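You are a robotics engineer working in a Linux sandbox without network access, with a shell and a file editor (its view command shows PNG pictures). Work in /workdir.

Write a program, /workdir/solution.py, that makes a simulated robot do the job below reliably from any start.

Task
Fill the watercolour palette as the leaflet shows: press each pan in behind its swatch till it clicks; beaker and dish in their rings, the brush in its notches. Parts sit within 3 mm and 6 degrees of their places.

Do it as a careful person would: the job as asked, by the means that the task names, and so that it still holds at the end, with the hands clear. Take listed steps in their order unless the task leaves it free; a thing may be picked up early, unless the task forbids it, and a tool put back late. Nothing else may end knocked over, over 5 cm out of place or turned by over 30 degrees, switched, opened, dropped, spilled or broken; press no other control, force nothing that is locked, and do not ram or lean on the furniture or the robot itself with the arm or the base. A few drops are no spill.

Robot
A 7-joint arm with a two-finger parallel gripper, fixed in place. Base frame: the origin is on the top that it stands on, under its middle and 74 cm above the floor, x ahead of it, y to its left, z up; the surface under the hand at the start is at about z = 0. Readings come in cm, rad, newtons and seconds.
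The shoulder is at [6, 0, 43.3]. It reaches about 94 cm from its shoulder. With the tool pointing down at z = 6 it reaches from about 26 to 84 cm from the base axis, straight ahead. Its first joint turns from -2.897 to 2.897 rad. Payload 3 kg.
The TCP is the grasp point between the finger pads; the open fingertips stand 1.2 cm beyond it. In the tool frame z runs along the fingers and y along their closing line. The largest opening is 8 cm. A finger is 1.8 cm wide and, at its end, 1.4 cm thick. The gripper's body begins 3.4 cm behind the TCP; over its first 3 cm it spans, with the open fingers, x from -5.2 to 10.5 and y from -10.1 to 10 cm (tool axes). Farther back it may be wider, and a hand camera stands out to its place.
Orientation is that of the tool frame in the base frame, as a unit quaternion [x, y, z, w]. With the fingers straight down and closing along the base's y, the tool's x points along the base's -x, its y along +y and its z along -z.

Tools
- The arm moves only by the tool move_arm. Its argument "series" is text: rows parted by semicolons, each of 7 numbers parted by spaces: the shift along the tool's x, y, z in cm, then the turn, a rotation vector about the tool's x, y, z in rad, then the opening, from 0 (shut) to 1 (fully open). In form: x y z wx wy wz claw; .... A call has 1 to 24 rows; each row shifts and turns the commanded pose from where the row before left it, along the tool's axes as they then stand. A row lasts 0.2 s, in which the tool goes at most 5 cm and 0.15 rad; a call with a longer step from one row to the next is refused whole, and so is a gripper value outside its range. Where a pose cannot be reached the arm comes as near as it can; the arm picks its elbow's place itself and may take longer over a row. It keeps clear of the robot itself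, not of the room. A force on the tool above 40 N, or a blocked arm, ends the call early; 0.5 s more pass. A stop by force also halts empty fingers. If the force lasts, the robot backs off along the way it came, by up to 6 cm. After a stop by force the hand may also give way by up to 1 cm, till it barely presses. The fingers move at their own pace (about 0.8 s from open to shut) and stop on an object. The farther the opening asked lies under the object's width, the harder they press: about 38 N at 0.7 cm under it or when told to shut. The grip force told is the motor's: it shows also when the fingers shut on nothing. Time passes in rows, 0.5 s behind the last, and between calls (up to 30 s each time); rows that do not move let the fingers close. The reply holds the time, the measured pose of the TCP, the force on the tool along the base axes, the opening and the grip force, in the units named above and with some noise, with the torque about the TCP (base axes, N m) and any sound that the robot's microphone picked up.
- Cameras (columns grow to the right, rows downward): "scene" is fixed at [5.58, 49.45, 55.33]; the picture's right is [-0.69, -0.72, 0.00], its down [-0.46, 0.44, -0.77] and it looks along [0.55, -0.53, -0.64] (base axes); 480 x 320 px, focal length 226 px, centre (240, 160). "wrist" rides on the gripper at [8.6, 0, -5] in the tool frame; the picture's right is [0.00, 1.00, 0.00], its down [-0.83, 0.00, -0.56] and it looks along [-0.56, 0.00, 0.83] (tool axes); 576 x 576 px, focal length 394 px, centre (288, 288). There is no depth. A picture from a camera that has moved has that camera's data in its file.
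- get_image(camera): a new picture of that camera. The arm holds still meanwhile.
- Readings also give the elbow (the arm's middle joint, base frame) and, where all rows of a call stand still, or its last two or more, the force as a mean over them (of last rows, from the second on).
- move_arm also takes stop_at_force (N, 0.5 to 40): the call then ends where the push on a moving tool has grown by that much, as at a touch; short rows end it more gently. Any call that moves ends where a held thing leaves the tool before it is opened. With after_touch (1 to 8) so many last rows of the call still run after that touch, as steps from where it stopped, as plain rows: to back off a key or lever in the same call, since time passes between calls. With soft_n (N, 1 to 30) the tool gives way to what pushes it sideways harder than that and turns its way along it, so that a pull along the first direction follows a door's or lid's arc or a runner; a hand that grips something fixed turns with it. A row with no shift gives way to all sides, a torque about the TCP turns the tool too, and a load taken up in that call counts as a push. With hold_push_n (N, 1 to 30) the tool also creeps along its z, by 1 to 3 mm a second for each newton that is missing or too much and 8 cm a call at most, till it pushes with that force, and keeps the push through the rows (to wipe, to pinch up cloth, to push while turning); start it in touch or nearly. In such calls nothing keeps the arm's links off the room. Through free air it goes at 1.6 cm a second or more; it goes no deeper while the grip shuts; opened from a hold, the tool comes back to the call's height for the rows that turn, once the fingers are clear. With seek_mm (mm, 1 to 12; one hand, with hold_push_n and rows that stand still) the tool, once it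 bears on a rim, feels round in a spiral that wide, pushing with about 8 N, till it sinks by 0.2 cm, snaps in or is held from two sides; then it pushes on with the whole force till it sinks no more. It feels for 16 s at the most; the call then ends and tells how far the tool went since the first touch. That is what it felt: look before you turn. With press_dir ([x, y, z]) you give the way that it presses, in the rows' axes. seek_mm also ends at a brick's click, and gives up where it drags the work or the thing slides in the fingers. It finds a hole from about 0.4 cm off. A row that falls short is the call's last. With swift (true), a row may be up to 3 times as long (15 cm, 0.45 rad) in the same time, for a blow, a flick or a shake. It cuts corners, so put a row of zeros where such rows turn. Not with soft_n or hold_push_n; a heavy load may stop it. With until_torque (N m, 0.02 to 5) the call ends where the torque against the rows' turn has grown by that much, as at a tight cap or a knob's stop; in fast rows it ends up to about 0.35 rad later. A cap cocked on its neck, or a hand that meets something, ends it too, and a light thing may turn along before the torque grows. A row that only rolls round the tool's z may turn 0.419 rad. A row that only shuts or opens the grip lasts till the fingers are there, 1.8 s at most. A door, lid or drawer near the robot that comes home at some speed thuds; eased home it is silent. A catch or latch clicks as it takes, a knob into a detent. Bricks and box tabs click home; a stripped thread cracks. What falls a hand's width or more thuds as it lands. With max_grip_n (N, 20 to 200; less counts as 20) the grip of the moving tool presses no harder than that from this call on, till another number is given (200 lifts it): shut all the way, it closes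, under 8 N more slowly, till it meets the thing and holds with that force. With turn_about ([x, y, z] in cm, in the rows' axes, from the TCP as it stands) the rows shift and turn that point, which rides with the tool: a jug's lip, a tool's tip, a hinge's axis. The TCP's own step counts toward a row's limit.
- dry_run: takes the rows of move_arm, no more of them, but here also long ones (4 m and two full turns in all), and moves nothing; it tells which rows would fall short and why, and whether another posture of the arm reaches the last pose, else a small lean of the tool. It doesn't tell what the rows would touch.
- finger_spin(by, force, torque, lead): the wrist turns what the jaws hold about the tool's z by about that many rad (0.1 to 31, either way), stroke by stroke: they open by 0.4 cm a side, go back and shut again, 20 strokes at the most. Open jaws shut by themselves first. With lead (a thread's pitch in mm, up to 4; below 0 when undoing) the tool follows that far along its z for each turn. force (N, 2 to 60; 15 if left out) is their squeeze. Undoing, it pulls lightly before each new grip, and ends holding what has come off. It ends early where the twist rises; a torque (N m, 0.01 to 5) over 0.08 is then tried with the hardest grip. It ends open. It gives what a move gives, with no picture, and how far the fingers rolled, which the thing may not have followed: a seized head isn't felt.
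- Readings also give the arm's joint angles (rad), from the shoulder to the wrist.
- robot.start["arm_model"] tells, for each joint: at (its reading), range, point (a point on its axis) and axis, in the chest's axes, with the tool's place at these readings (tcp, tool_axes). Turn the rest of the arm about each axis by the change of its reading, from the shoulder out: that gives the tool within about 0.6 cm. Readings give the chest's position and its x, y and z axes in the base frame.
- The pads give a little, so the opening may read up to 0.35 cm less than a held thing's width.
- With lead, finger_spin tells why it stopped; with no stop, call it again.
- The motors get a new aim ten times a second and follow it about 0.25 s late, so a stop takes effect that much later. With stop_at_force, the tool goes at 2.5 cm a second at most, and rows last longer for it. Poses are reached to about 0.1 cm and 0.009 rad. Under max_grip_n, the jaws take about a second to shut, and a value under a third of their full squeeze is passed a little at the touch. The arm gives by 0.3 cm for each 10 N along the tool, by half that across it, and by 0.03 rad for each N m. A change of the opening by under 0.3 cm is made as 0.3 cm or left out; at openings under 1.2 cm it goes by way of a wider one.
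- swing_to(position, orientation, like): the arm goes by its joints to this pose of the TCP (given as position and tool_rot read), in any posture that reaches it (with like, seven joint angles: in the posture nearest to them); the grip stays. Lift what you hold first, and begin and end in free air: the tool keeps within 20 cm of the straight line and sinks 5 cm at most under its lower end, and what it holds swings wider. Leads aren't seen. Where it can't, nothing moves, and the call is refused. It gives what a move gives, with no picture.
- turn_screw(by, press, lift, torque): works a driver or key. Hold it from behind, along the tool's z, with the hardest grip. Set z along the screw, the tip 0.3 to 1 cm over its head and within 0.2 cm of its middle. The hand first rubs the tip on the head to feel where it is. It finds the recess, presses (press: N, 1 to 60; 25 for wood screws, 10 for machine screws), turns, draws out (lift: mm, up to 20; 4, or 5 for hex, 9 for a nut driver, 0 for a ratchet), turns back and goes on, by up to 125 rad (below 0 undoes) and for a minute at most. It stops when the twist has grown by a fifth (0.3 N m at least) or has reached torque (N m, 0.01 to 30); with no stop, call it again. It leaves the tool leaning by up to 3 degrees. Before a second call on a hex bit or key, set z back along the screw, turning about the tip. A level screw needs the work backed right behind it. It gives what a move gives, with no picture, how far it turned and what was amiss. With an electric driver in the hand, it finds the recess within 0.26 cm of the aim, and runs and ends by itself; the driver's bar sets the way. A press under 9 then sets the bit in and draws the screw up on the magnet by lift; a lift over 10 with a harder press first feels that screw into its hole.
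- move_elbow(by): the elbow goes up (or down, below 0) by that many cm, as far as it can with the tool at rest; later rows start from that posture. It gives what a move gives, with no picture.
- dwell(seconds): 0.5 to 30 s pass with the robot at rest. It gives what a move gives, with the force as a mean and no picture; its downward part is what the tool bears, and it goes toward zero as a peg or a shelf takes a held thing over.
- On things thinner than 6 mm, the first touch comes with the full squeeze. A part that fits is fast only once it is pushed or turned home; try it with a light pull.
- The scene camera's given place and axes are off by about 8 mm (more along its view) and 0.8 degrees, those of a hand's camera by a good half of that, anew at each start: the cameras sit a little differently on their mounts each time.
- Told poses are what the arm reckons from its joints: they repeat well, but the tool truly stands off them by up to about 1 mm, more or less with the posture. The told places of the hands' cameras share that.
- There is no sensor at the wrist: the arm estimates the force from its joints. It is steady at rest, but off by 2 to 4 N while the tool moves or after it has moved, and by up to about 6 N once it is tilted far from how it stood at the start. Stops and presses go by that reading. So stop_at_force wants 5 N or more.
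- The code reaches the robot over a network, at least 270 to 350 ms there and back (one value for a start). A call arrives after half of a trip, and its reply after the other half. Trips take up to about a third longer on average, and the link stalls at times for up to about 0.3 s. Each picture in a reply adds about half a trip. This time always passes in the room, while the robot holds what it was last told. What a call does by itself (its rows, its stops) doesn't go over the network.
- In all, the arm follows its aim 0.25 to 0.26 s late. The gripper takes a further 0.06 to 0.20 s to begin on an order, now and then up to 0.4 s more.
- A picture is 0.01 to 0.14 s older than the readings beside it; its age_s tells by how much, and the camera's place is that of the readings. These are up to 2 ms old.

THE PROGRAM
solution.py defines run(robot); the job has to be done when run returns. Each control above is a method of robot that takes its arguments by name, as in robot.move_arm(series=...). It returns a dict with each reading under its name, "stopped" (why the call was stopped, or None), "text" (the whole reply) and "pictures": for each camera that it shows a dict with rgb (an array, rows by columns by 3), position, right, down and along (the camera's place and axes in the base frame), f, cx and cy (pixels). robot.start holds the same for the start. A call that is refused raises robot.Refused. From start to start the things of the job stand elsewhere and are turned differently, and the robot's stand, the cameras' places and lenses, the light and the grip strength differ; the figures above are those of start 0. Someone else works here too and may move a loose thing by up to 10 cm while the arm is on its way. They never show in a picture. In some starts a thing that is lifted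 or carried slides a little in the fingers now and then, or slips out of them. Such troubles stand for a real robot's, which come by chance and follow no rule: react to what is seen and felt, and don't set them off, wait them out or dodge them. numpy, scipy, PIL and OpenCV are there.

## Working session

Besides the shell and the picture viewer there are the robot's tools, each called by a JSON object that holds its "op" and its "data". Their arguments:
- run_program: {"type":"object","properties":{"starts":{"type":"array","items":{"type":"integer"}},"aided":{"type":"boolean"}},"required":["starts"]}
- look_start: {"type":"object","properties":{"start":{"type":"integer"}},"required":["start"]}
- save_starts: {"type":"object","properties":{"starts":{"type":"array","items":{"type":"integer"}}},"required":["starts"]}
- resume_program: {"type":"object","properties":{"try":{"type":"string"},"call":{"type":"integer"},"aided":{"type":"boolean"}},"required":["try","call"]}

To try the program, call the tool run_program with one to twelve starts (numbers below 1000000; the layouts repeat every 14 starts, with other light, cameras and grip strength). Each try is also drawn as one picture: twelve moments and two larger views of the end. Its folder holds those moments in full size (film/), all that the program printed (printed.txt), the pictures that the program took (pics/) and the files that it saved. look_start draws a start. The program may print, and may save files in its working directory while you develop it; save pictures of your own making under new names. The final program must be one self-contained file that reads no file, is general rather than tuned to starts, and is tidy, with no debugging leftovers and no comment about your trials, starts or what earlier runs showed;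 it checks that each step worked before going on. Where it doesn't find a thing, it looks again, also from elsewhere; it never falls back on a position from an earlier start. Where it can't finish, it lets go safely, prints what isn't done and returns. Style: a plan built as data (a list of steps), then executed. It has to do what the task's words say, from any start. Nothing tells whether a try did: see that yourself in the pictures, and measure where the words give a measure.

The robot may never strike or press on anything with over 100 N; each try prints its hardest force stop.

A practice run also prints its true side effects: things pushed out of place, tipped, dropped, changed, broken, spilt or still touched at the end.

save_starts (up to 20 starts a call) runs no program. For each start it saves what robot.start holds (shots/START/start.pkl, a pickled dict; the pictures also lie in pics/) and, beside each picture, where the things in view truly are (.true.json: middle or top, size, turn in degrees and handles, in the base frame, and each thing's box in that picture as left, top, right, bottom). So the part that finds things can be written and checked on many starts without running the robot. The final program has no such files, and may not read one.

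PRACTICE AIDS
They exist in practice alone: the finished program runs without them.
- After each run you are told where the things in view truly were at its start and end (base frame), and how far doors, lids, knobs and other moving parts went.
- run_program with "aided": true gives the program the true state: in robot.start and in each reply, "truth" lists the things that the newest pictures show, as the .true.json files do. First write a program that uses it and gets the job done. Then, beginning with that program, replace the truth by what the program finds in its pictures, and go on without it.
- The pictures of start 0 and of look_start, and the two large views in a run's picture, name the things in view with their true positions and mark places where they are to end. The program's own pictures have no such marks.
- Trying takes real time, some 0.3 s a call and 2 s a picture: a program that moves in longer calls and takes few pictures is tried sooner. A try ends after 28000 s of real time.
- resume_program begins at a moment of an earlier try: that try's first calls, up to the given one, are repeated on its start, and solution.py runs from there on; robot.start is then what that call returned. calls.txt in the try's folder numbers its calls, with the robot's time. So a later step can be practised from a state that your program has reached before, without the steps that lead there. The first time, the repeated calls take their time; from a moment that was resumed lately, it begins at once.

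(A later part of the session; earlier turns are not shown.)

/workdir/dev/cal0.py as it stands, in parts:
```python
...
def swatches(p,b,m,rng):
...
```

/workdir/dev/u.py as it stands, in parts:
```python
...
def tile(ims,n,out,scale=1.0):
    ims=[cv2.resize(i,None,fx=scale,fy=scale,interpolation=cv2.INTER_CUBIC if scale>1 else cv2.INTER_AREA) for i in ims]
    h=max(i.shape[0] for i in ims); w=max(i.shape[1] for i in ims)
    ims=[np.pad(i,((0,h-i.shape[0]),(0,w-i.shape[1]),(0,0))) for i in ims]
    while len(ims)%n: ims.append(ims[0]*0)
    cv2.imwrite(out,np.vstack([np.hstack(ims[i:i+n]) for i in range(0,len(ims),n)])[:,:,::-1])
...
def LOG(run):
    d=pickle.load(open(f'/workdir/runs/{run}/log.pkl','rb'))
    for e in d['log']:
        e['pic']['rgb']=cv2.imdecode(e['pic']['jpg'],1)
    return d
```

View /workdir/tmp/a.png

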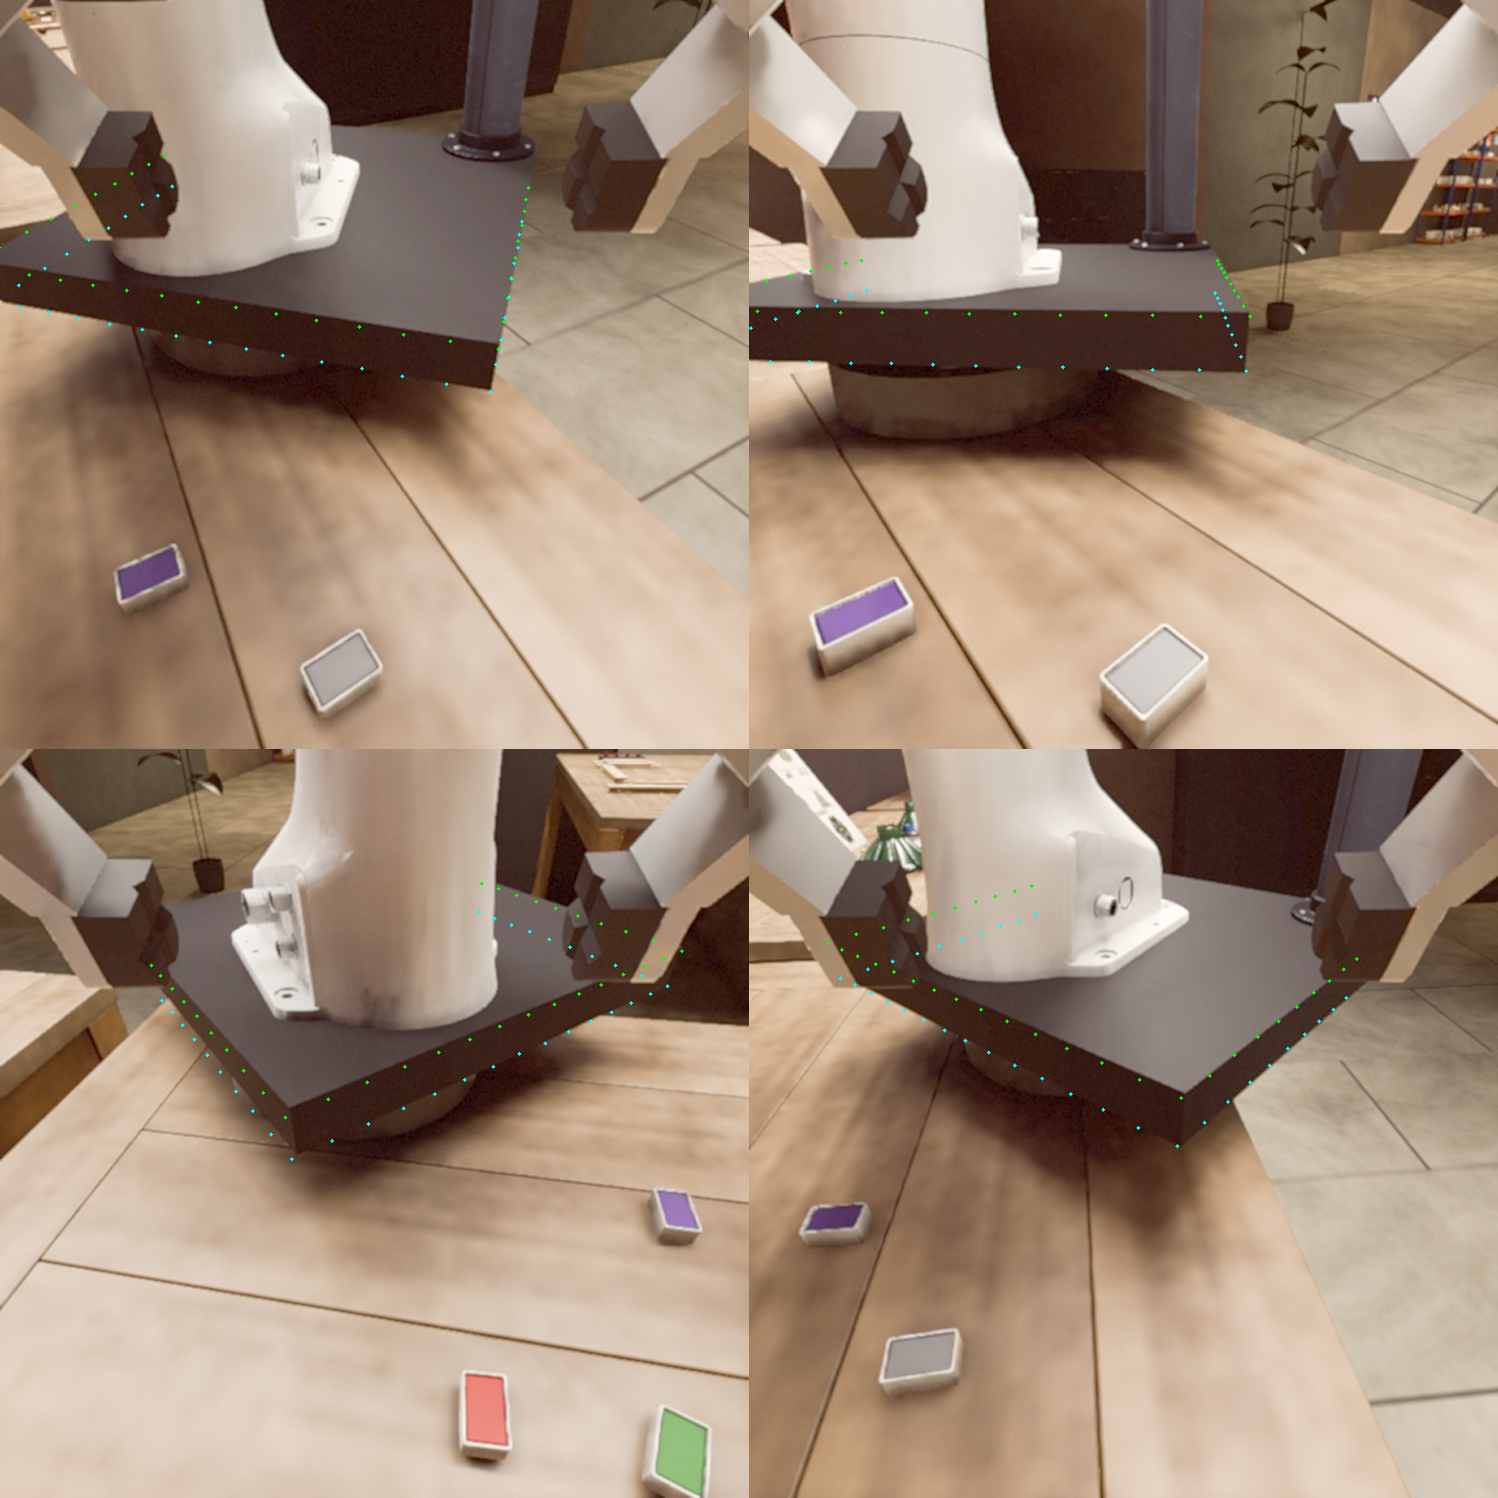

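```bash
cd /workdir; mkdir -p src
cat > src/10_head.py <<'E'
"""Fill the watercolour palette: twelve pans, the beaker, the dish and the brush.

The wrist camera finds the board, is calibrated on its swatches and then finds the loose
things.  Each step of PLAN fetches one thing, measures how it sits in the fingers, sets it
into its place and checks the result.  Lengths are in cm, angles in rad.
"""
import itertools
from dataclasses import dataclass, field

import cv2
import numpy as np
from scipy.ndimage import map_coordinates
from scipy.optimize import least_squares, linear_sum_assignment
from scipy.spatial.transform import Rotation

# ---------------------------------------------------------------------------------------
# The kit.  Board frame: origin in the middle of its top, x toward the rings, y to the back.
# ---------------------------------------------------------------------------------------

PAINTS = {
    "yellow": (235, 180, 25), "orange": (235, 85, 15), "red": (195, 15, 12),
    "pink": (240, 115, 150), "purple": (92, 45, 135), "blue": (22, 65, 155),
    "teal": (40, 165, 150), "green": (60, 145, 30), "brown": (115, 52, 22),
    "black": (38, 30, 30), "grey": (160, 152, 150), "white": (232, 224, 212),
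}
BOARD_TOP = 1.8
PITCH = 2.9
COLUMNS = -3.95 + PITCH * (np.arange(6) - 2.5)
BAYS = np.array([(x, y, 0.0) for y in (5.5, -1.5) for x in COLUMNS])
SWATCHES = BAYS - (0.0, 3.26, 0.0)
SWATCH_HALF = (1.09, 0.76)
E
cat > src/20_geom.py <<'E'


# ---------------------------------------------------------------------------------------
# Geometry.  Poses are 4 x 4 matrices; most helpers also take stacks of them.
# ---------------------------------------------------------------------------------------

FINGERS_DOWN = np.diag([-1.0, 1.0, -1.0, 1.0])


def wrap(angle, period=2 * np.pi):
    return (angle + period / 2) % period - period / 2


def pose(x=0.0, y=0.0, z=0.0, yaw=0.0, pitch=0.0, roll=0.0):
    """A shift and a turn; a positive pitch lifts the x axis."""
    x, y, z, yaw, pitch, roll = np.broadcast_arrays(x, y, z, yaw, pitch, roll)
    cy, sy, cp, sp, cr, sr = (f(a) for a in (yaw, -pitch, roll) for f in (np.cos, np.sin))
    zero = np.zeros(x.shape)
    cells = [cy * cp, cy * sp * sr - sy * cr, cy * sp * cr + sy * sr, x,
             sy * cp, sy * sp * sr + cy * cr, sy * sp * cr - cy * sr, y,
             -sp, cp * sr, cp * cr, z,
             zero, zero, zero, zero + 1]
    return np.stack(cells, -1).reshape(x.shape + (4, 4))


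def numbers(T):
    """The six arguments of pose() that give T."""
    return np.stack([T[..., 0, 3], T[..., 1, 3], T[..., 2, 3],
                     np.arctan2(T[..., 1, 0], T[..., 0, 0]),
                     np.arcsin(np.clip(T[..., 2, 0], -1, 1)),
                     np.arctan2(T[..., 2, 1], T[..., 2, 2])], -1)


def frame(axes, origin):
    T = np.eye(4)
    T[:3, :3], T[:3, 3] = Rotation.from_matrix(axes).as_matrix(), origin
    return T


def apply(T, points):
    """Points (n, 3) under a pose or a stack of poses."""
    return np.asarray(points, float) @ np.swapaxes(T[..., :3, :3], -1, -2) + T[..., None, :3, 3]


def inv(T):
    return np.linalg.inv(T)


def grid(*axes):
    return np.array(list(itertools.product(*axes)), float)


def steps(half, step):
    """Values from -half to half, zero among them."""
    n = int(round(half / step))
    return np.arange(-n, n + 1) * step


def circle(radius, z, n=36):
    a = np.linspace(0, 2 * np.pi, n, endpoint=False)
    return np.c_[radius * np.cos(a), radius * np.sin(a), np.full(n, z)]


def rectangle(half_x, half_y, z, along_x, along_y):
    """Points on the four sides of a level rectangle, at the given places along them."""
    return np.array([(x, s * half_y, z) for s in (-1, 1) for x in along_x]
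                    + [(s * half_x, y, z) for s in (-1, 1) for y in along_y])
E
cat > src/30_view.py <<'E'


# ---------------------------------------------------------------------------------------
# Pictures
# ---------------------------------------------------------------------------------------

def finger_blocks(opening):
    """Corner points of the tip and the shank of both fingers, in the tool frame."""
    w = opening / 2
    tip = grid((-0.9, 0.9), (w, w + 1.46), (-0.7, 1.22))
    shank = np.vstack([grid((-1.0, 1.0), (w + 0.5, w + 1.6), (-0.5,)),
                       grid((-1.1, 1.1), (w + 1.3, w + 3.0), (-2.3, -3.6))])
    return [block * (1, side, 1) for block in (tip, shank) for side in (-1, 1)]


class View:
    """A wrist picture, with the camera's pose and what the fingers hide."""

    def __init__(self, picture, tool, opening, mount):
        self.rgb = picture["rgb"].astype(np.float32)
        self.f, self.centre = picture["f"], np.array([picture["cx"], picture["cy"]]) - 0.5
        axes = np.array([picture[k] for k in ("right", "down", "along")]).T
        self.told, self.tool, self.opening = frame(axes, picture["position"]), tool, opening
        self.channels = {}
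        self.remount(mount)

    def remount(self, mount):
        """Take up a new estimate of how the camera sits on its mount."""
        self.camera = self.told @ mount
        hidden = np.zeros(self.rgb.shape[:2], np.uint8)
        for block in finger_blocks(self.opening):
            corners = self.project(apply(self.tool, block)).round().astype(np.int32)
            cv2.fillConvexPoly(hidden, cv2.convexHull(corners), 1)
        self.clear = 1 - cv2.dilate(hidden, np.ones((9, 9), np.uint8))

    @property
    def eye(self):
        return self.camera[:3, 3]

    def project(self, points, camera=None):
        camera = self.camera if camera is None else camera
        local = (points - camera[:3, 3]) @ camera[:3, :3]
        return local[..., :2] / np.maximum(local[..., 2:], 0.01) * self.f + self.centre

    def pixel_size(self, point):
        return np.linalg.norm(point - self.eye) / self.f

    def read(self, image, points):
        """The image's values where the points appear, and zero outside the picture."""
        uv = np.clip(self.project(points), -9, 9999).astype(np.float32)
        flat = uv.reshape(-1, 2)
        padded = np.pad(flat, ((0, -len(flat) % 512), (0, 0))).reshape(-1, 512, 2)
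        values = cv2.remap(image, padded, None, cv2.INTER_LINEAR)
        return values.reshape((-1,) + image.shape[2:])[:len(flat)].reshape(uv.shape[:-1] + image.shape[2:])

    def sees(self, points):
        return self.read(self.clear.astype(np.float32), points) > 0.99

    def channel(self, name):
        """A picture in which one kind of surface is bright, whatever the light."""
        if name not in self.channels:
            r, g, b = np.moveaxis(np.log(cv2.GaussianBlur(self.rgb, (0, 0), 0.6) + 25), -1, 0)
            self.channels[name] = {"white": np.minimum(np.minimum(r, g), b), "blue": b - r,
                                   "red": r - g, "cool": (g + b) / 2 - r}[name]
        return self.channels[name]


def level_grid(centre, half, step, z):
    """A square of points (rows, columns, 3) at height z."""
    x, y = np.meshgrid(centre[0] + steps(half, step), centre[1] + steps(half, step))
    return np.stack([x, y, np.full(x.shape, z)], -1)


def peaks(image, spacing, least, most):
    """Rows and columns of the highest local maxima."""
    top = cv2.dilate(image, np.ones((spacing, spacing), np.uint8))
    rows, columns = np.nonzero((image == top) & (image > least))
    order = np.argsort(-image[rows, columns])[:most]
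    return rows[order], columns[order]


def climb(score, start, step, rounds=4):
    """Maximise score(stack of poses) over the pose numbers that have a step, ever more finely."""
    moves = grid(*[(-s, 0, s) if s else (0,) for s in step])
    best = numbers(start)
    for _ in range(rounds):
        for _ in range(4):
            values = score(pose(*(best + moves).T))
            move = moves[np.argmax(values - 1e-9 * np.abs(moves).sum(1))]
            best = best + move
            if not move.any():
                break
        moves = moves / 2
    return pose(*best), values.max()


# ---------------------------------------------------------------------------------------
# The board
# ---------------------------------------------------------------------------------------

def spot_board(view):
    """The pose at which the row of colours matches the picture best, and how well."""
    gaps = np.delete(SWATCHES, (5, 11), 0) + (PITCH / 2, 0, 0)
    points = np.vstack([SWATCHES, gaps])
    wanted = np.log(np.array(list(PAINTS.values()) + [PAINTS["white"]] * len(gaps)) + 25.0)
    colours = np.log(cv2.GaussianBlur(view.rgb, (0, 0), 1.0) + 25)
    stress = np.eye(3) - 0.2

    def score(poses):
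        where = apply(poses, points)
        seen = view.sees(where)[..., None]
        count = seen.sum(1, keepdims=True) + 1e-6
        a, b = ((c - (c * seen).sum(1, keepdims=True) / count) @ stress * seen
                for c in (view.read(colours, where), wanted[None]))
        match = (a * b).sum((1, 2)) / np.sqrt((a * a).sum((1, 2)) * (b * b).sum((1, 2)) + 1e-6)
        return match * (count.ravel() > 0.7 * len(points))

    plane = level_grid(view.eye, 80, 0.3, BOARD_TOP)
    cool = view.read(view.channel("cool"), plane) * view.sees(plane)
    turns = pose(yaw=np.radians(np.arange(0, 360, 3)))
    guesses = [pose(*spot) @ turns @ pose(*-SWATCHES[k]) for k in (5, 6)
               for spot in plane[peaks(cv2.GaussianBlur(cool, (0, 0), 1.5), 7, 0.15, 30)]]
    if not guesses:
        return None, 0.0
    guesses = np.concatenate(guesses)
    return climb(score, guesses[np.argmax(score(guesses))], (0.3, 0.3, 0, 0.02, 0, 0), 3)


def swatch_marks(view, board, slack):
    """The middles of the swatches in view: their numbers and their pixels."""
    white = view.channel("white")
    sides = ((-0.7, -0.35, 0, 0.35, 0.7), (-0.4, -0.2, 0, 0.2, 0.4))
    inner, outer = (rectangle(SWATCH_HALF[0] + d, SWATCH_HALF[1] + d, 0, *sides) for d in (-0.12, 0.12))
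    inners, outers = (np.vstack([ring + s for s in SWATCHES[:11]]) for ring in (inner, outer))

    def contrast(poses):
        a, b = apply(poses, outers), apply(poses, inners)
        return ((view.read(white, a) - view.read(white, b)) * view.sees(a) * view.sees(b)).sum(-1)

    shifts = board @ pose(*grid(steps(slack, 0.1), steps(slack, 0.1)).T)
    board, _ = climb(contrast, shifts[np.argmax(contrast(shifts))], (0.05, 0.05, 0, 0.006, 0, 0), 2)
    offsets = steps(0.22, 0.02)
    ribs = np.stack([rectangle(SWATCH_HALF[0] + d, SWATCH_HALF[1] + d, 0, *sides) for d in offsets])
    found, pixels = [], []
    for k, middle in enumerate(SWATCHES[:11]):
        where = apply(board, ribs + middle)
        if not view.sees(where).all():
            continue
        profile = np.exp(view.read(white, where)).reshape(len(offsets), 4, -1).mean(-1)
        slope = np.gradient(profile, axis=0)
        weight = np.maximum(slope - 0.5 * slope.max(0), 0) + 1e-9
        front, back, left, right = offsets @ weight / weight.sum(0)
        rise = (profile.max(0) - profile[0]) / profile.max(0)
        if rise.min() > 0.08 and max(abs(front + back), abs(left + right)) < 0.17:
            found.append(k)
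            pixels.append(view.project(apply(board, [middle + ((right - left) / 2, (back - front) / 2, 0)]))[0])
    return np.array(found, int), np.reshape(pixels, (-1, 2))


def calibrate(sightings, board):
    """The camera's offset on its mount and the board's pose, from swatches seen in several views."""
    def errors(v):
        mount, place = pose(*v[:6]), pose(*v[6:])
        return np.concatenate([(view.project(apply(place, SWATCHES[found]), view.told @ mount) - pixels).ravel()
                               for view, found, pixels in sightings])

    def cost(v):
        return np.r_[errors(v), v[:3] / 1.0, v[3:6] / 0.02, (v[8] - BOARD_TOP) / 0.05]

    fit = least_squares(cost, np.r_[np.zeros(6), numbers(board)[:4]], loss="soft_l1", x_scale="jac").x
    return pose(*fit[:6]), pose(*fit[6:]), np.sqrt(np.mean(errors(fit) ** 2))
E
cat > dev/ld.py <<'E'
import sys,glob,time; sys.path.insert(0,'/workdir/dev')
from u import *
import u
for f in sorted(glob.glob('/workdir/src/[0-9]*.py')): exec(compile(open(f).read(),f,'exec'))
np.set_printoptions(suppress=True,precision=3,linewidth=170)
def toolof(r): return frame(Rotation.from_quat(r['tool_rot']).as_matrix(),r['position'])
def views(d,mount=np.eye(4),names=None):
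    out=[]
    for e in d['log']:
        if e['pic']['rgb'].shape[0]!=576 or (names and e['name'] not in names): continue
        v=View(e['pic'],toolof(e['reading']),e['reading']['grip_width'],mount); v.name=e['name']; v.e=e; out.append(v)
    return out
def dots(v,im,P,c=(0,255,0),s=1):
    for q in v.project(np.reshape(P,(-1,3))):
        if abs(q).max()<3000: cv2.circle(im,tuple(np.round(((q+.5)*s-.5)*16).astype(int)),12,c,-1,cv2.LINE_AA,4)
E
cat > tmp/t.py <<'E'
exec(open('dev/ld.py').read())
for run in ('004_start0','004_start2','006_start15','006_start17','006_start18'):
    d=LOG(run); V=views(d); t=time.time()
    R=[spot_board(v) for v in V]; print(run,(time.time()-t)/len(V),d['T']['palette board']['centre'],[(round(s,2),numbers(b)[:2].round(0).tolist()) if b is not None else 0 for b,s in R][:8])
    S=[]
    for v,(b,s) in zip(V,R):
        if v.name=='cal': S.append((v,*swatch_marks(v,b,0.3))); B=b
    m,B,e=calibrate(S,B); print([len(s[1]) for s in S],numbers(m),numbers(B),e)
    if run=='004_start2':
        v=V[-1]; v.remount(m); im=v.rgb.astype('u1'); im[v.clear==0,1]+=60; tile([im[300:]],1,'tmp/a.png')
E
python3 tmp/t.py
```

```text
004_start0 0.034955307841300964 [53.0, 10.6, 1.8] [0, (np.float64(1.0), [53.0, 10.0]), (np.float64(0.98), [52.0, 10.0]), (np.float64(0.44), [42.0, -23.0]), (np.float64(0.46), [43.0, -26.0]), (np.float64(0.48), [51.0, -26.0]), (np.float64(0.97), [52.0, 10.0]), (np.float64(0.98), [53.0, 10.0])]
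[11, 9, 11, 11, 11, 0] [-0.07   0.346 -0.284  0.008 -0.006 -0.006] [53.037 10.501  1.808 -2.352  0.     0.   ] 0.12316965680811573
004_start2 0.030234768986701965 [30.0, -35.0, 1.8] [(np.float64(0.99), [31.0, -35.0]), (np.float64(0.99), [29.0, -35.0]), (np.float64(0.51), [42.0, -9.0]), 0, 0, 0, (np.float64(0.99), [30.0, -35.0]), (np.float64(0.99), [30.0, -35.0])]
[11, 4, 3, 6, 7, 9] [ 0.039 -0.51   0.619 -0.001 -0.002 -0.006] [ 30.096 -34.903   1.81   -1.563   0.      0.   ] 0.29211979579068775
006_start15 0.04077559251051683 [53.0, 17.7, 1.8] [(np.float64(0.6), [60.0, 31.0]), (np.float64(0.51), [58.0, 41.0]), (np.float64(0.99), [53.0, 18.0]), (np.float64(0.61), [56.0, -3.0]), (np.float64(0.97), [54.0, 18.0]), (np.float64(0.98), [53.0, 18.0]), (np.float64(0.99), [53.0, 18.0]), (np.float64(0.99), [53.0, 18.0])]
[11, 9, 6, 4] [-0.223 -0.046  0.697  0.001  0.008  0.001] [53.166 17.647  1.804 -2.361  0.     0.   ] 0.21789105914743587
006_start17 0.04809926106379582 [53.0, 17.7, 1.8] [(np.float64(1.0), [53.0, 18.0]), (np.float64(0.99), [53.0, 18.0]), (np.float64(0.99), [53.0, 18.0]), (np.float64(0.66), [81.0, -20.0]), (np.float64(0.98), [53.0, 18.0]), (np.float64(0.99), [53.0, 18.0]), (np.float64(0.98), [53.0, 18.0]), (np.float64(0.99), [53.0, 18.0])]
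[11, 0, 11, 0] [-0.007 -0.309  0.242 -0.001  0.002 -0.003] [52.871 17.756  1.801 -2.358  0.     0.   ] 0.06256936036127173
006_start18 0.045357429064237155 [35.0, 30.0, 1.8] [(np.float64(0.99), [35.0, 30.0]), (np.float64(1.0), [35.0, 30.0]), (np.float64(0.99), [34.0, 30.0]), (np.float64(0.98), [35.0, 30.0]), (np.float64(0.99), [35.0, 30.0]), (np.float64(0.99), [36.0, 29.0]), (np.float64(0.99), [36.0, 29.0]), (np.float64(1.0), [35.0, 30.0])]
[11, 10, 9, 9] [ 0.54  -0.044  0.642  0.    -0.001 -0.001] [34.92  30.143  1.838  0.002  0.     0.   ] 0.37139235814145516
```

View /workdir/tmp/a.png

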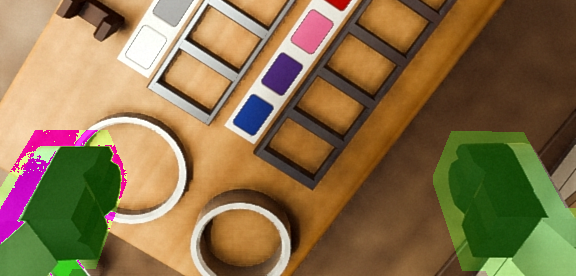

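```bash
cd /workdir; python3 - <<'E'
import re
s=open('src/30_view.py').read()
s=s.replace("""    shifts = board @ pose(*grid(steps(slack, 0.1), steps(slack, 0.1)).T)
    board, _ = climb(contrast, shifts[np.argmax(contrast(shifts))], (0.05, 0.05, 0, 0.006, 0, 0), 2)
""","""    middle = apply(board, SWATCHES).mean(0)
    nearer = pose(*np.outer(steps(2 * slack, 0.4), (view.eye - middle) / np.linalg.norm(view.eye - middle)).T)
    shifts = (nearer[:, None] @ board @ pose(*grid(steps(slack, 0.1), steps(slack, 0.1)).T)).reshape(-1, 4, 4)
    board, _ = climb(contrast, shifts[np.argmax(contrast(shifts))], (0.06, 0.06, 0.15, 0.008, 0, 0), 2)
""")
s=s.replace('''def calibrate(sightings, board):
    """The camera's offset on its mount and the board's pose, from swatches seen in several views."""
    def errors(v):''','''def calibrate(views, boards):
    """The camera's offset on its mount, the board's pose and the error left in pixels.

    Each view comes with the pose at which it shows the board before calibration.
    """
    def errors(v):''')
s=s.replace('''    fit = least_squares(cost, np.r_[np.zeros(6), numbers(board)[:4]], loss="soft_l1", x_scale="jac").x
    return pose(*fit[:6]), pose(*fit[6:]), np.sqrt(np.mean(errors(fit) ** 2))''','''    fit = np.r_[np.zeros(6), numbers(boards[0])[:4]]
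    for slack in (0.5, 0.2):
        sightings = [(view, *swatch_marks(view, board, slack)) for view, board in zip(views, boards)]
        if sum(len(found) >= 5 for _, found, _ in sightings) < 3:
            return np.eye(4), boards[0], np.inf
        fit = least_squares(cost, fit, loss="soft_l1", x_scale="jac").x
        boards = [pose(*fit[6:])] * len(views)
        for view in views:
            view.remount(pose(*fit[:6]))
    return pose(*fit[:6]), boards[0], np.sqrt(np.mean(errors(fit) ** 2))''')
open('src/30_view.py','w').write(s)
E
cat >> dev/ld.py <<'E'
def calibrated(run):
    d=LOG(run); V=views(d); C=[v for v in V if v.name=='cal']
    m,B,e=calibrate(C,[spot_board(v)[0] for v in C])
    for v in V: v.remount(m)
    return d,V,m,B,e
def tpose(t): return pose(*t['centre'],np.radians(t['yaw']))
E
cat > tmp/t.py <<'E'
exec(open('dev/ld.py').read())
ims=[]
for run in ('004_start0','004_start2','006_start15','006_start17','006_start18'):
    t=time.time(); d,V,m,B,e=calibrated(run); print(run,round(time.time()-t,1),numbers(m),numbers(B),e,[len(swatch_marks(v,B,.1)[0]) for v in V], d['T'].get('leaflet',{}).get('centre'))
    if run in('006_start15','006_start18'):
        Lf=pose(*({'006_start15':[78.9,.6,0,np.radians(-134)],'006_start18':[28.6,56.7,0,np.radians(-9)]}[run]))
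        for v in (V[0],V[1],V[2]):
            im=(255*(v.rgb/255)**.7).astype('u1'); u=np.linspace(0,1,20)[:,None]
            a,b,c,e=np.array([[-21,-9.65,0],[21,-9.65,0],[21,3.75,26.5],[-21,3.75,26.5]])
            dots(v,im,apply(Lf,np.vstack([p+(q-p)*u for p,q in((a,b),(b,c),(c,e),(e,a),(np.array([-21,9.65,0]),np.array([21,9.65,0])))])))
            ims.append(im)
tile(ims,3,'tmp/a.png',0.9)
E
python3 tmp/t.py
```

```text
004_start0 0.9 [-0.086  0.332 -0.289  0.011 -0.006 -0.006] [53.031 10.513  1.796 -2.356  0.     0.   ] 0.1520240165723334 [0, 10, 10, 0, 0, 0, 8, 11, 10, 0, 11, 11, 11, 11, 11, 11] [78.4, -5.0, 13.3]
004_start2 1.1 [ 0.084 -0.508  0.749  0.006 -0.001 -0.006] [ 30.072 -34.923   1.817  -1.57    0.      0.   ] 0.23229302840789823 [11, 11, 2, 0, 0, 0, 8, 11, 10, 0, 11, 11, 11, 11, 11, 11] [60.1, -42.9, 13.3]
006_start15 0.6 [-0.25  -0.005  0.823  0.001  0.008  0.002] [53.142 17.642  1.808 -2.359  0.     0.   ] 0.13837496821014958 [5, 1, 11, 1, 11, 11, 11, 11, 11, 11, 11, 6, 7] [78.9, 0.6, 13.3]
006_start17 0.9 [-0.008 -0.321  0.231 -0.005  0.003 -0.003] [52.867 17.737  1.806 -2.355  0.     0.   ] 0.08996901554408954 [11, 11, 11, 2, 11, 11, 11, 11, 11, 11, 11, 7, 4] [71.2, -4.8, 13.3]
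006_start18 0.6 [ 0.539 -0.055  0.711  0.003 -0.001 -0.001] [34.939 30.12   1.853 -0.003  0.     0.   ] 0.224485011977161 [11, 11, 8, 10, 11, 11, 8, 11, 11, 11, 11, 8, 1] [28.6, 56.7, 13.3]
```

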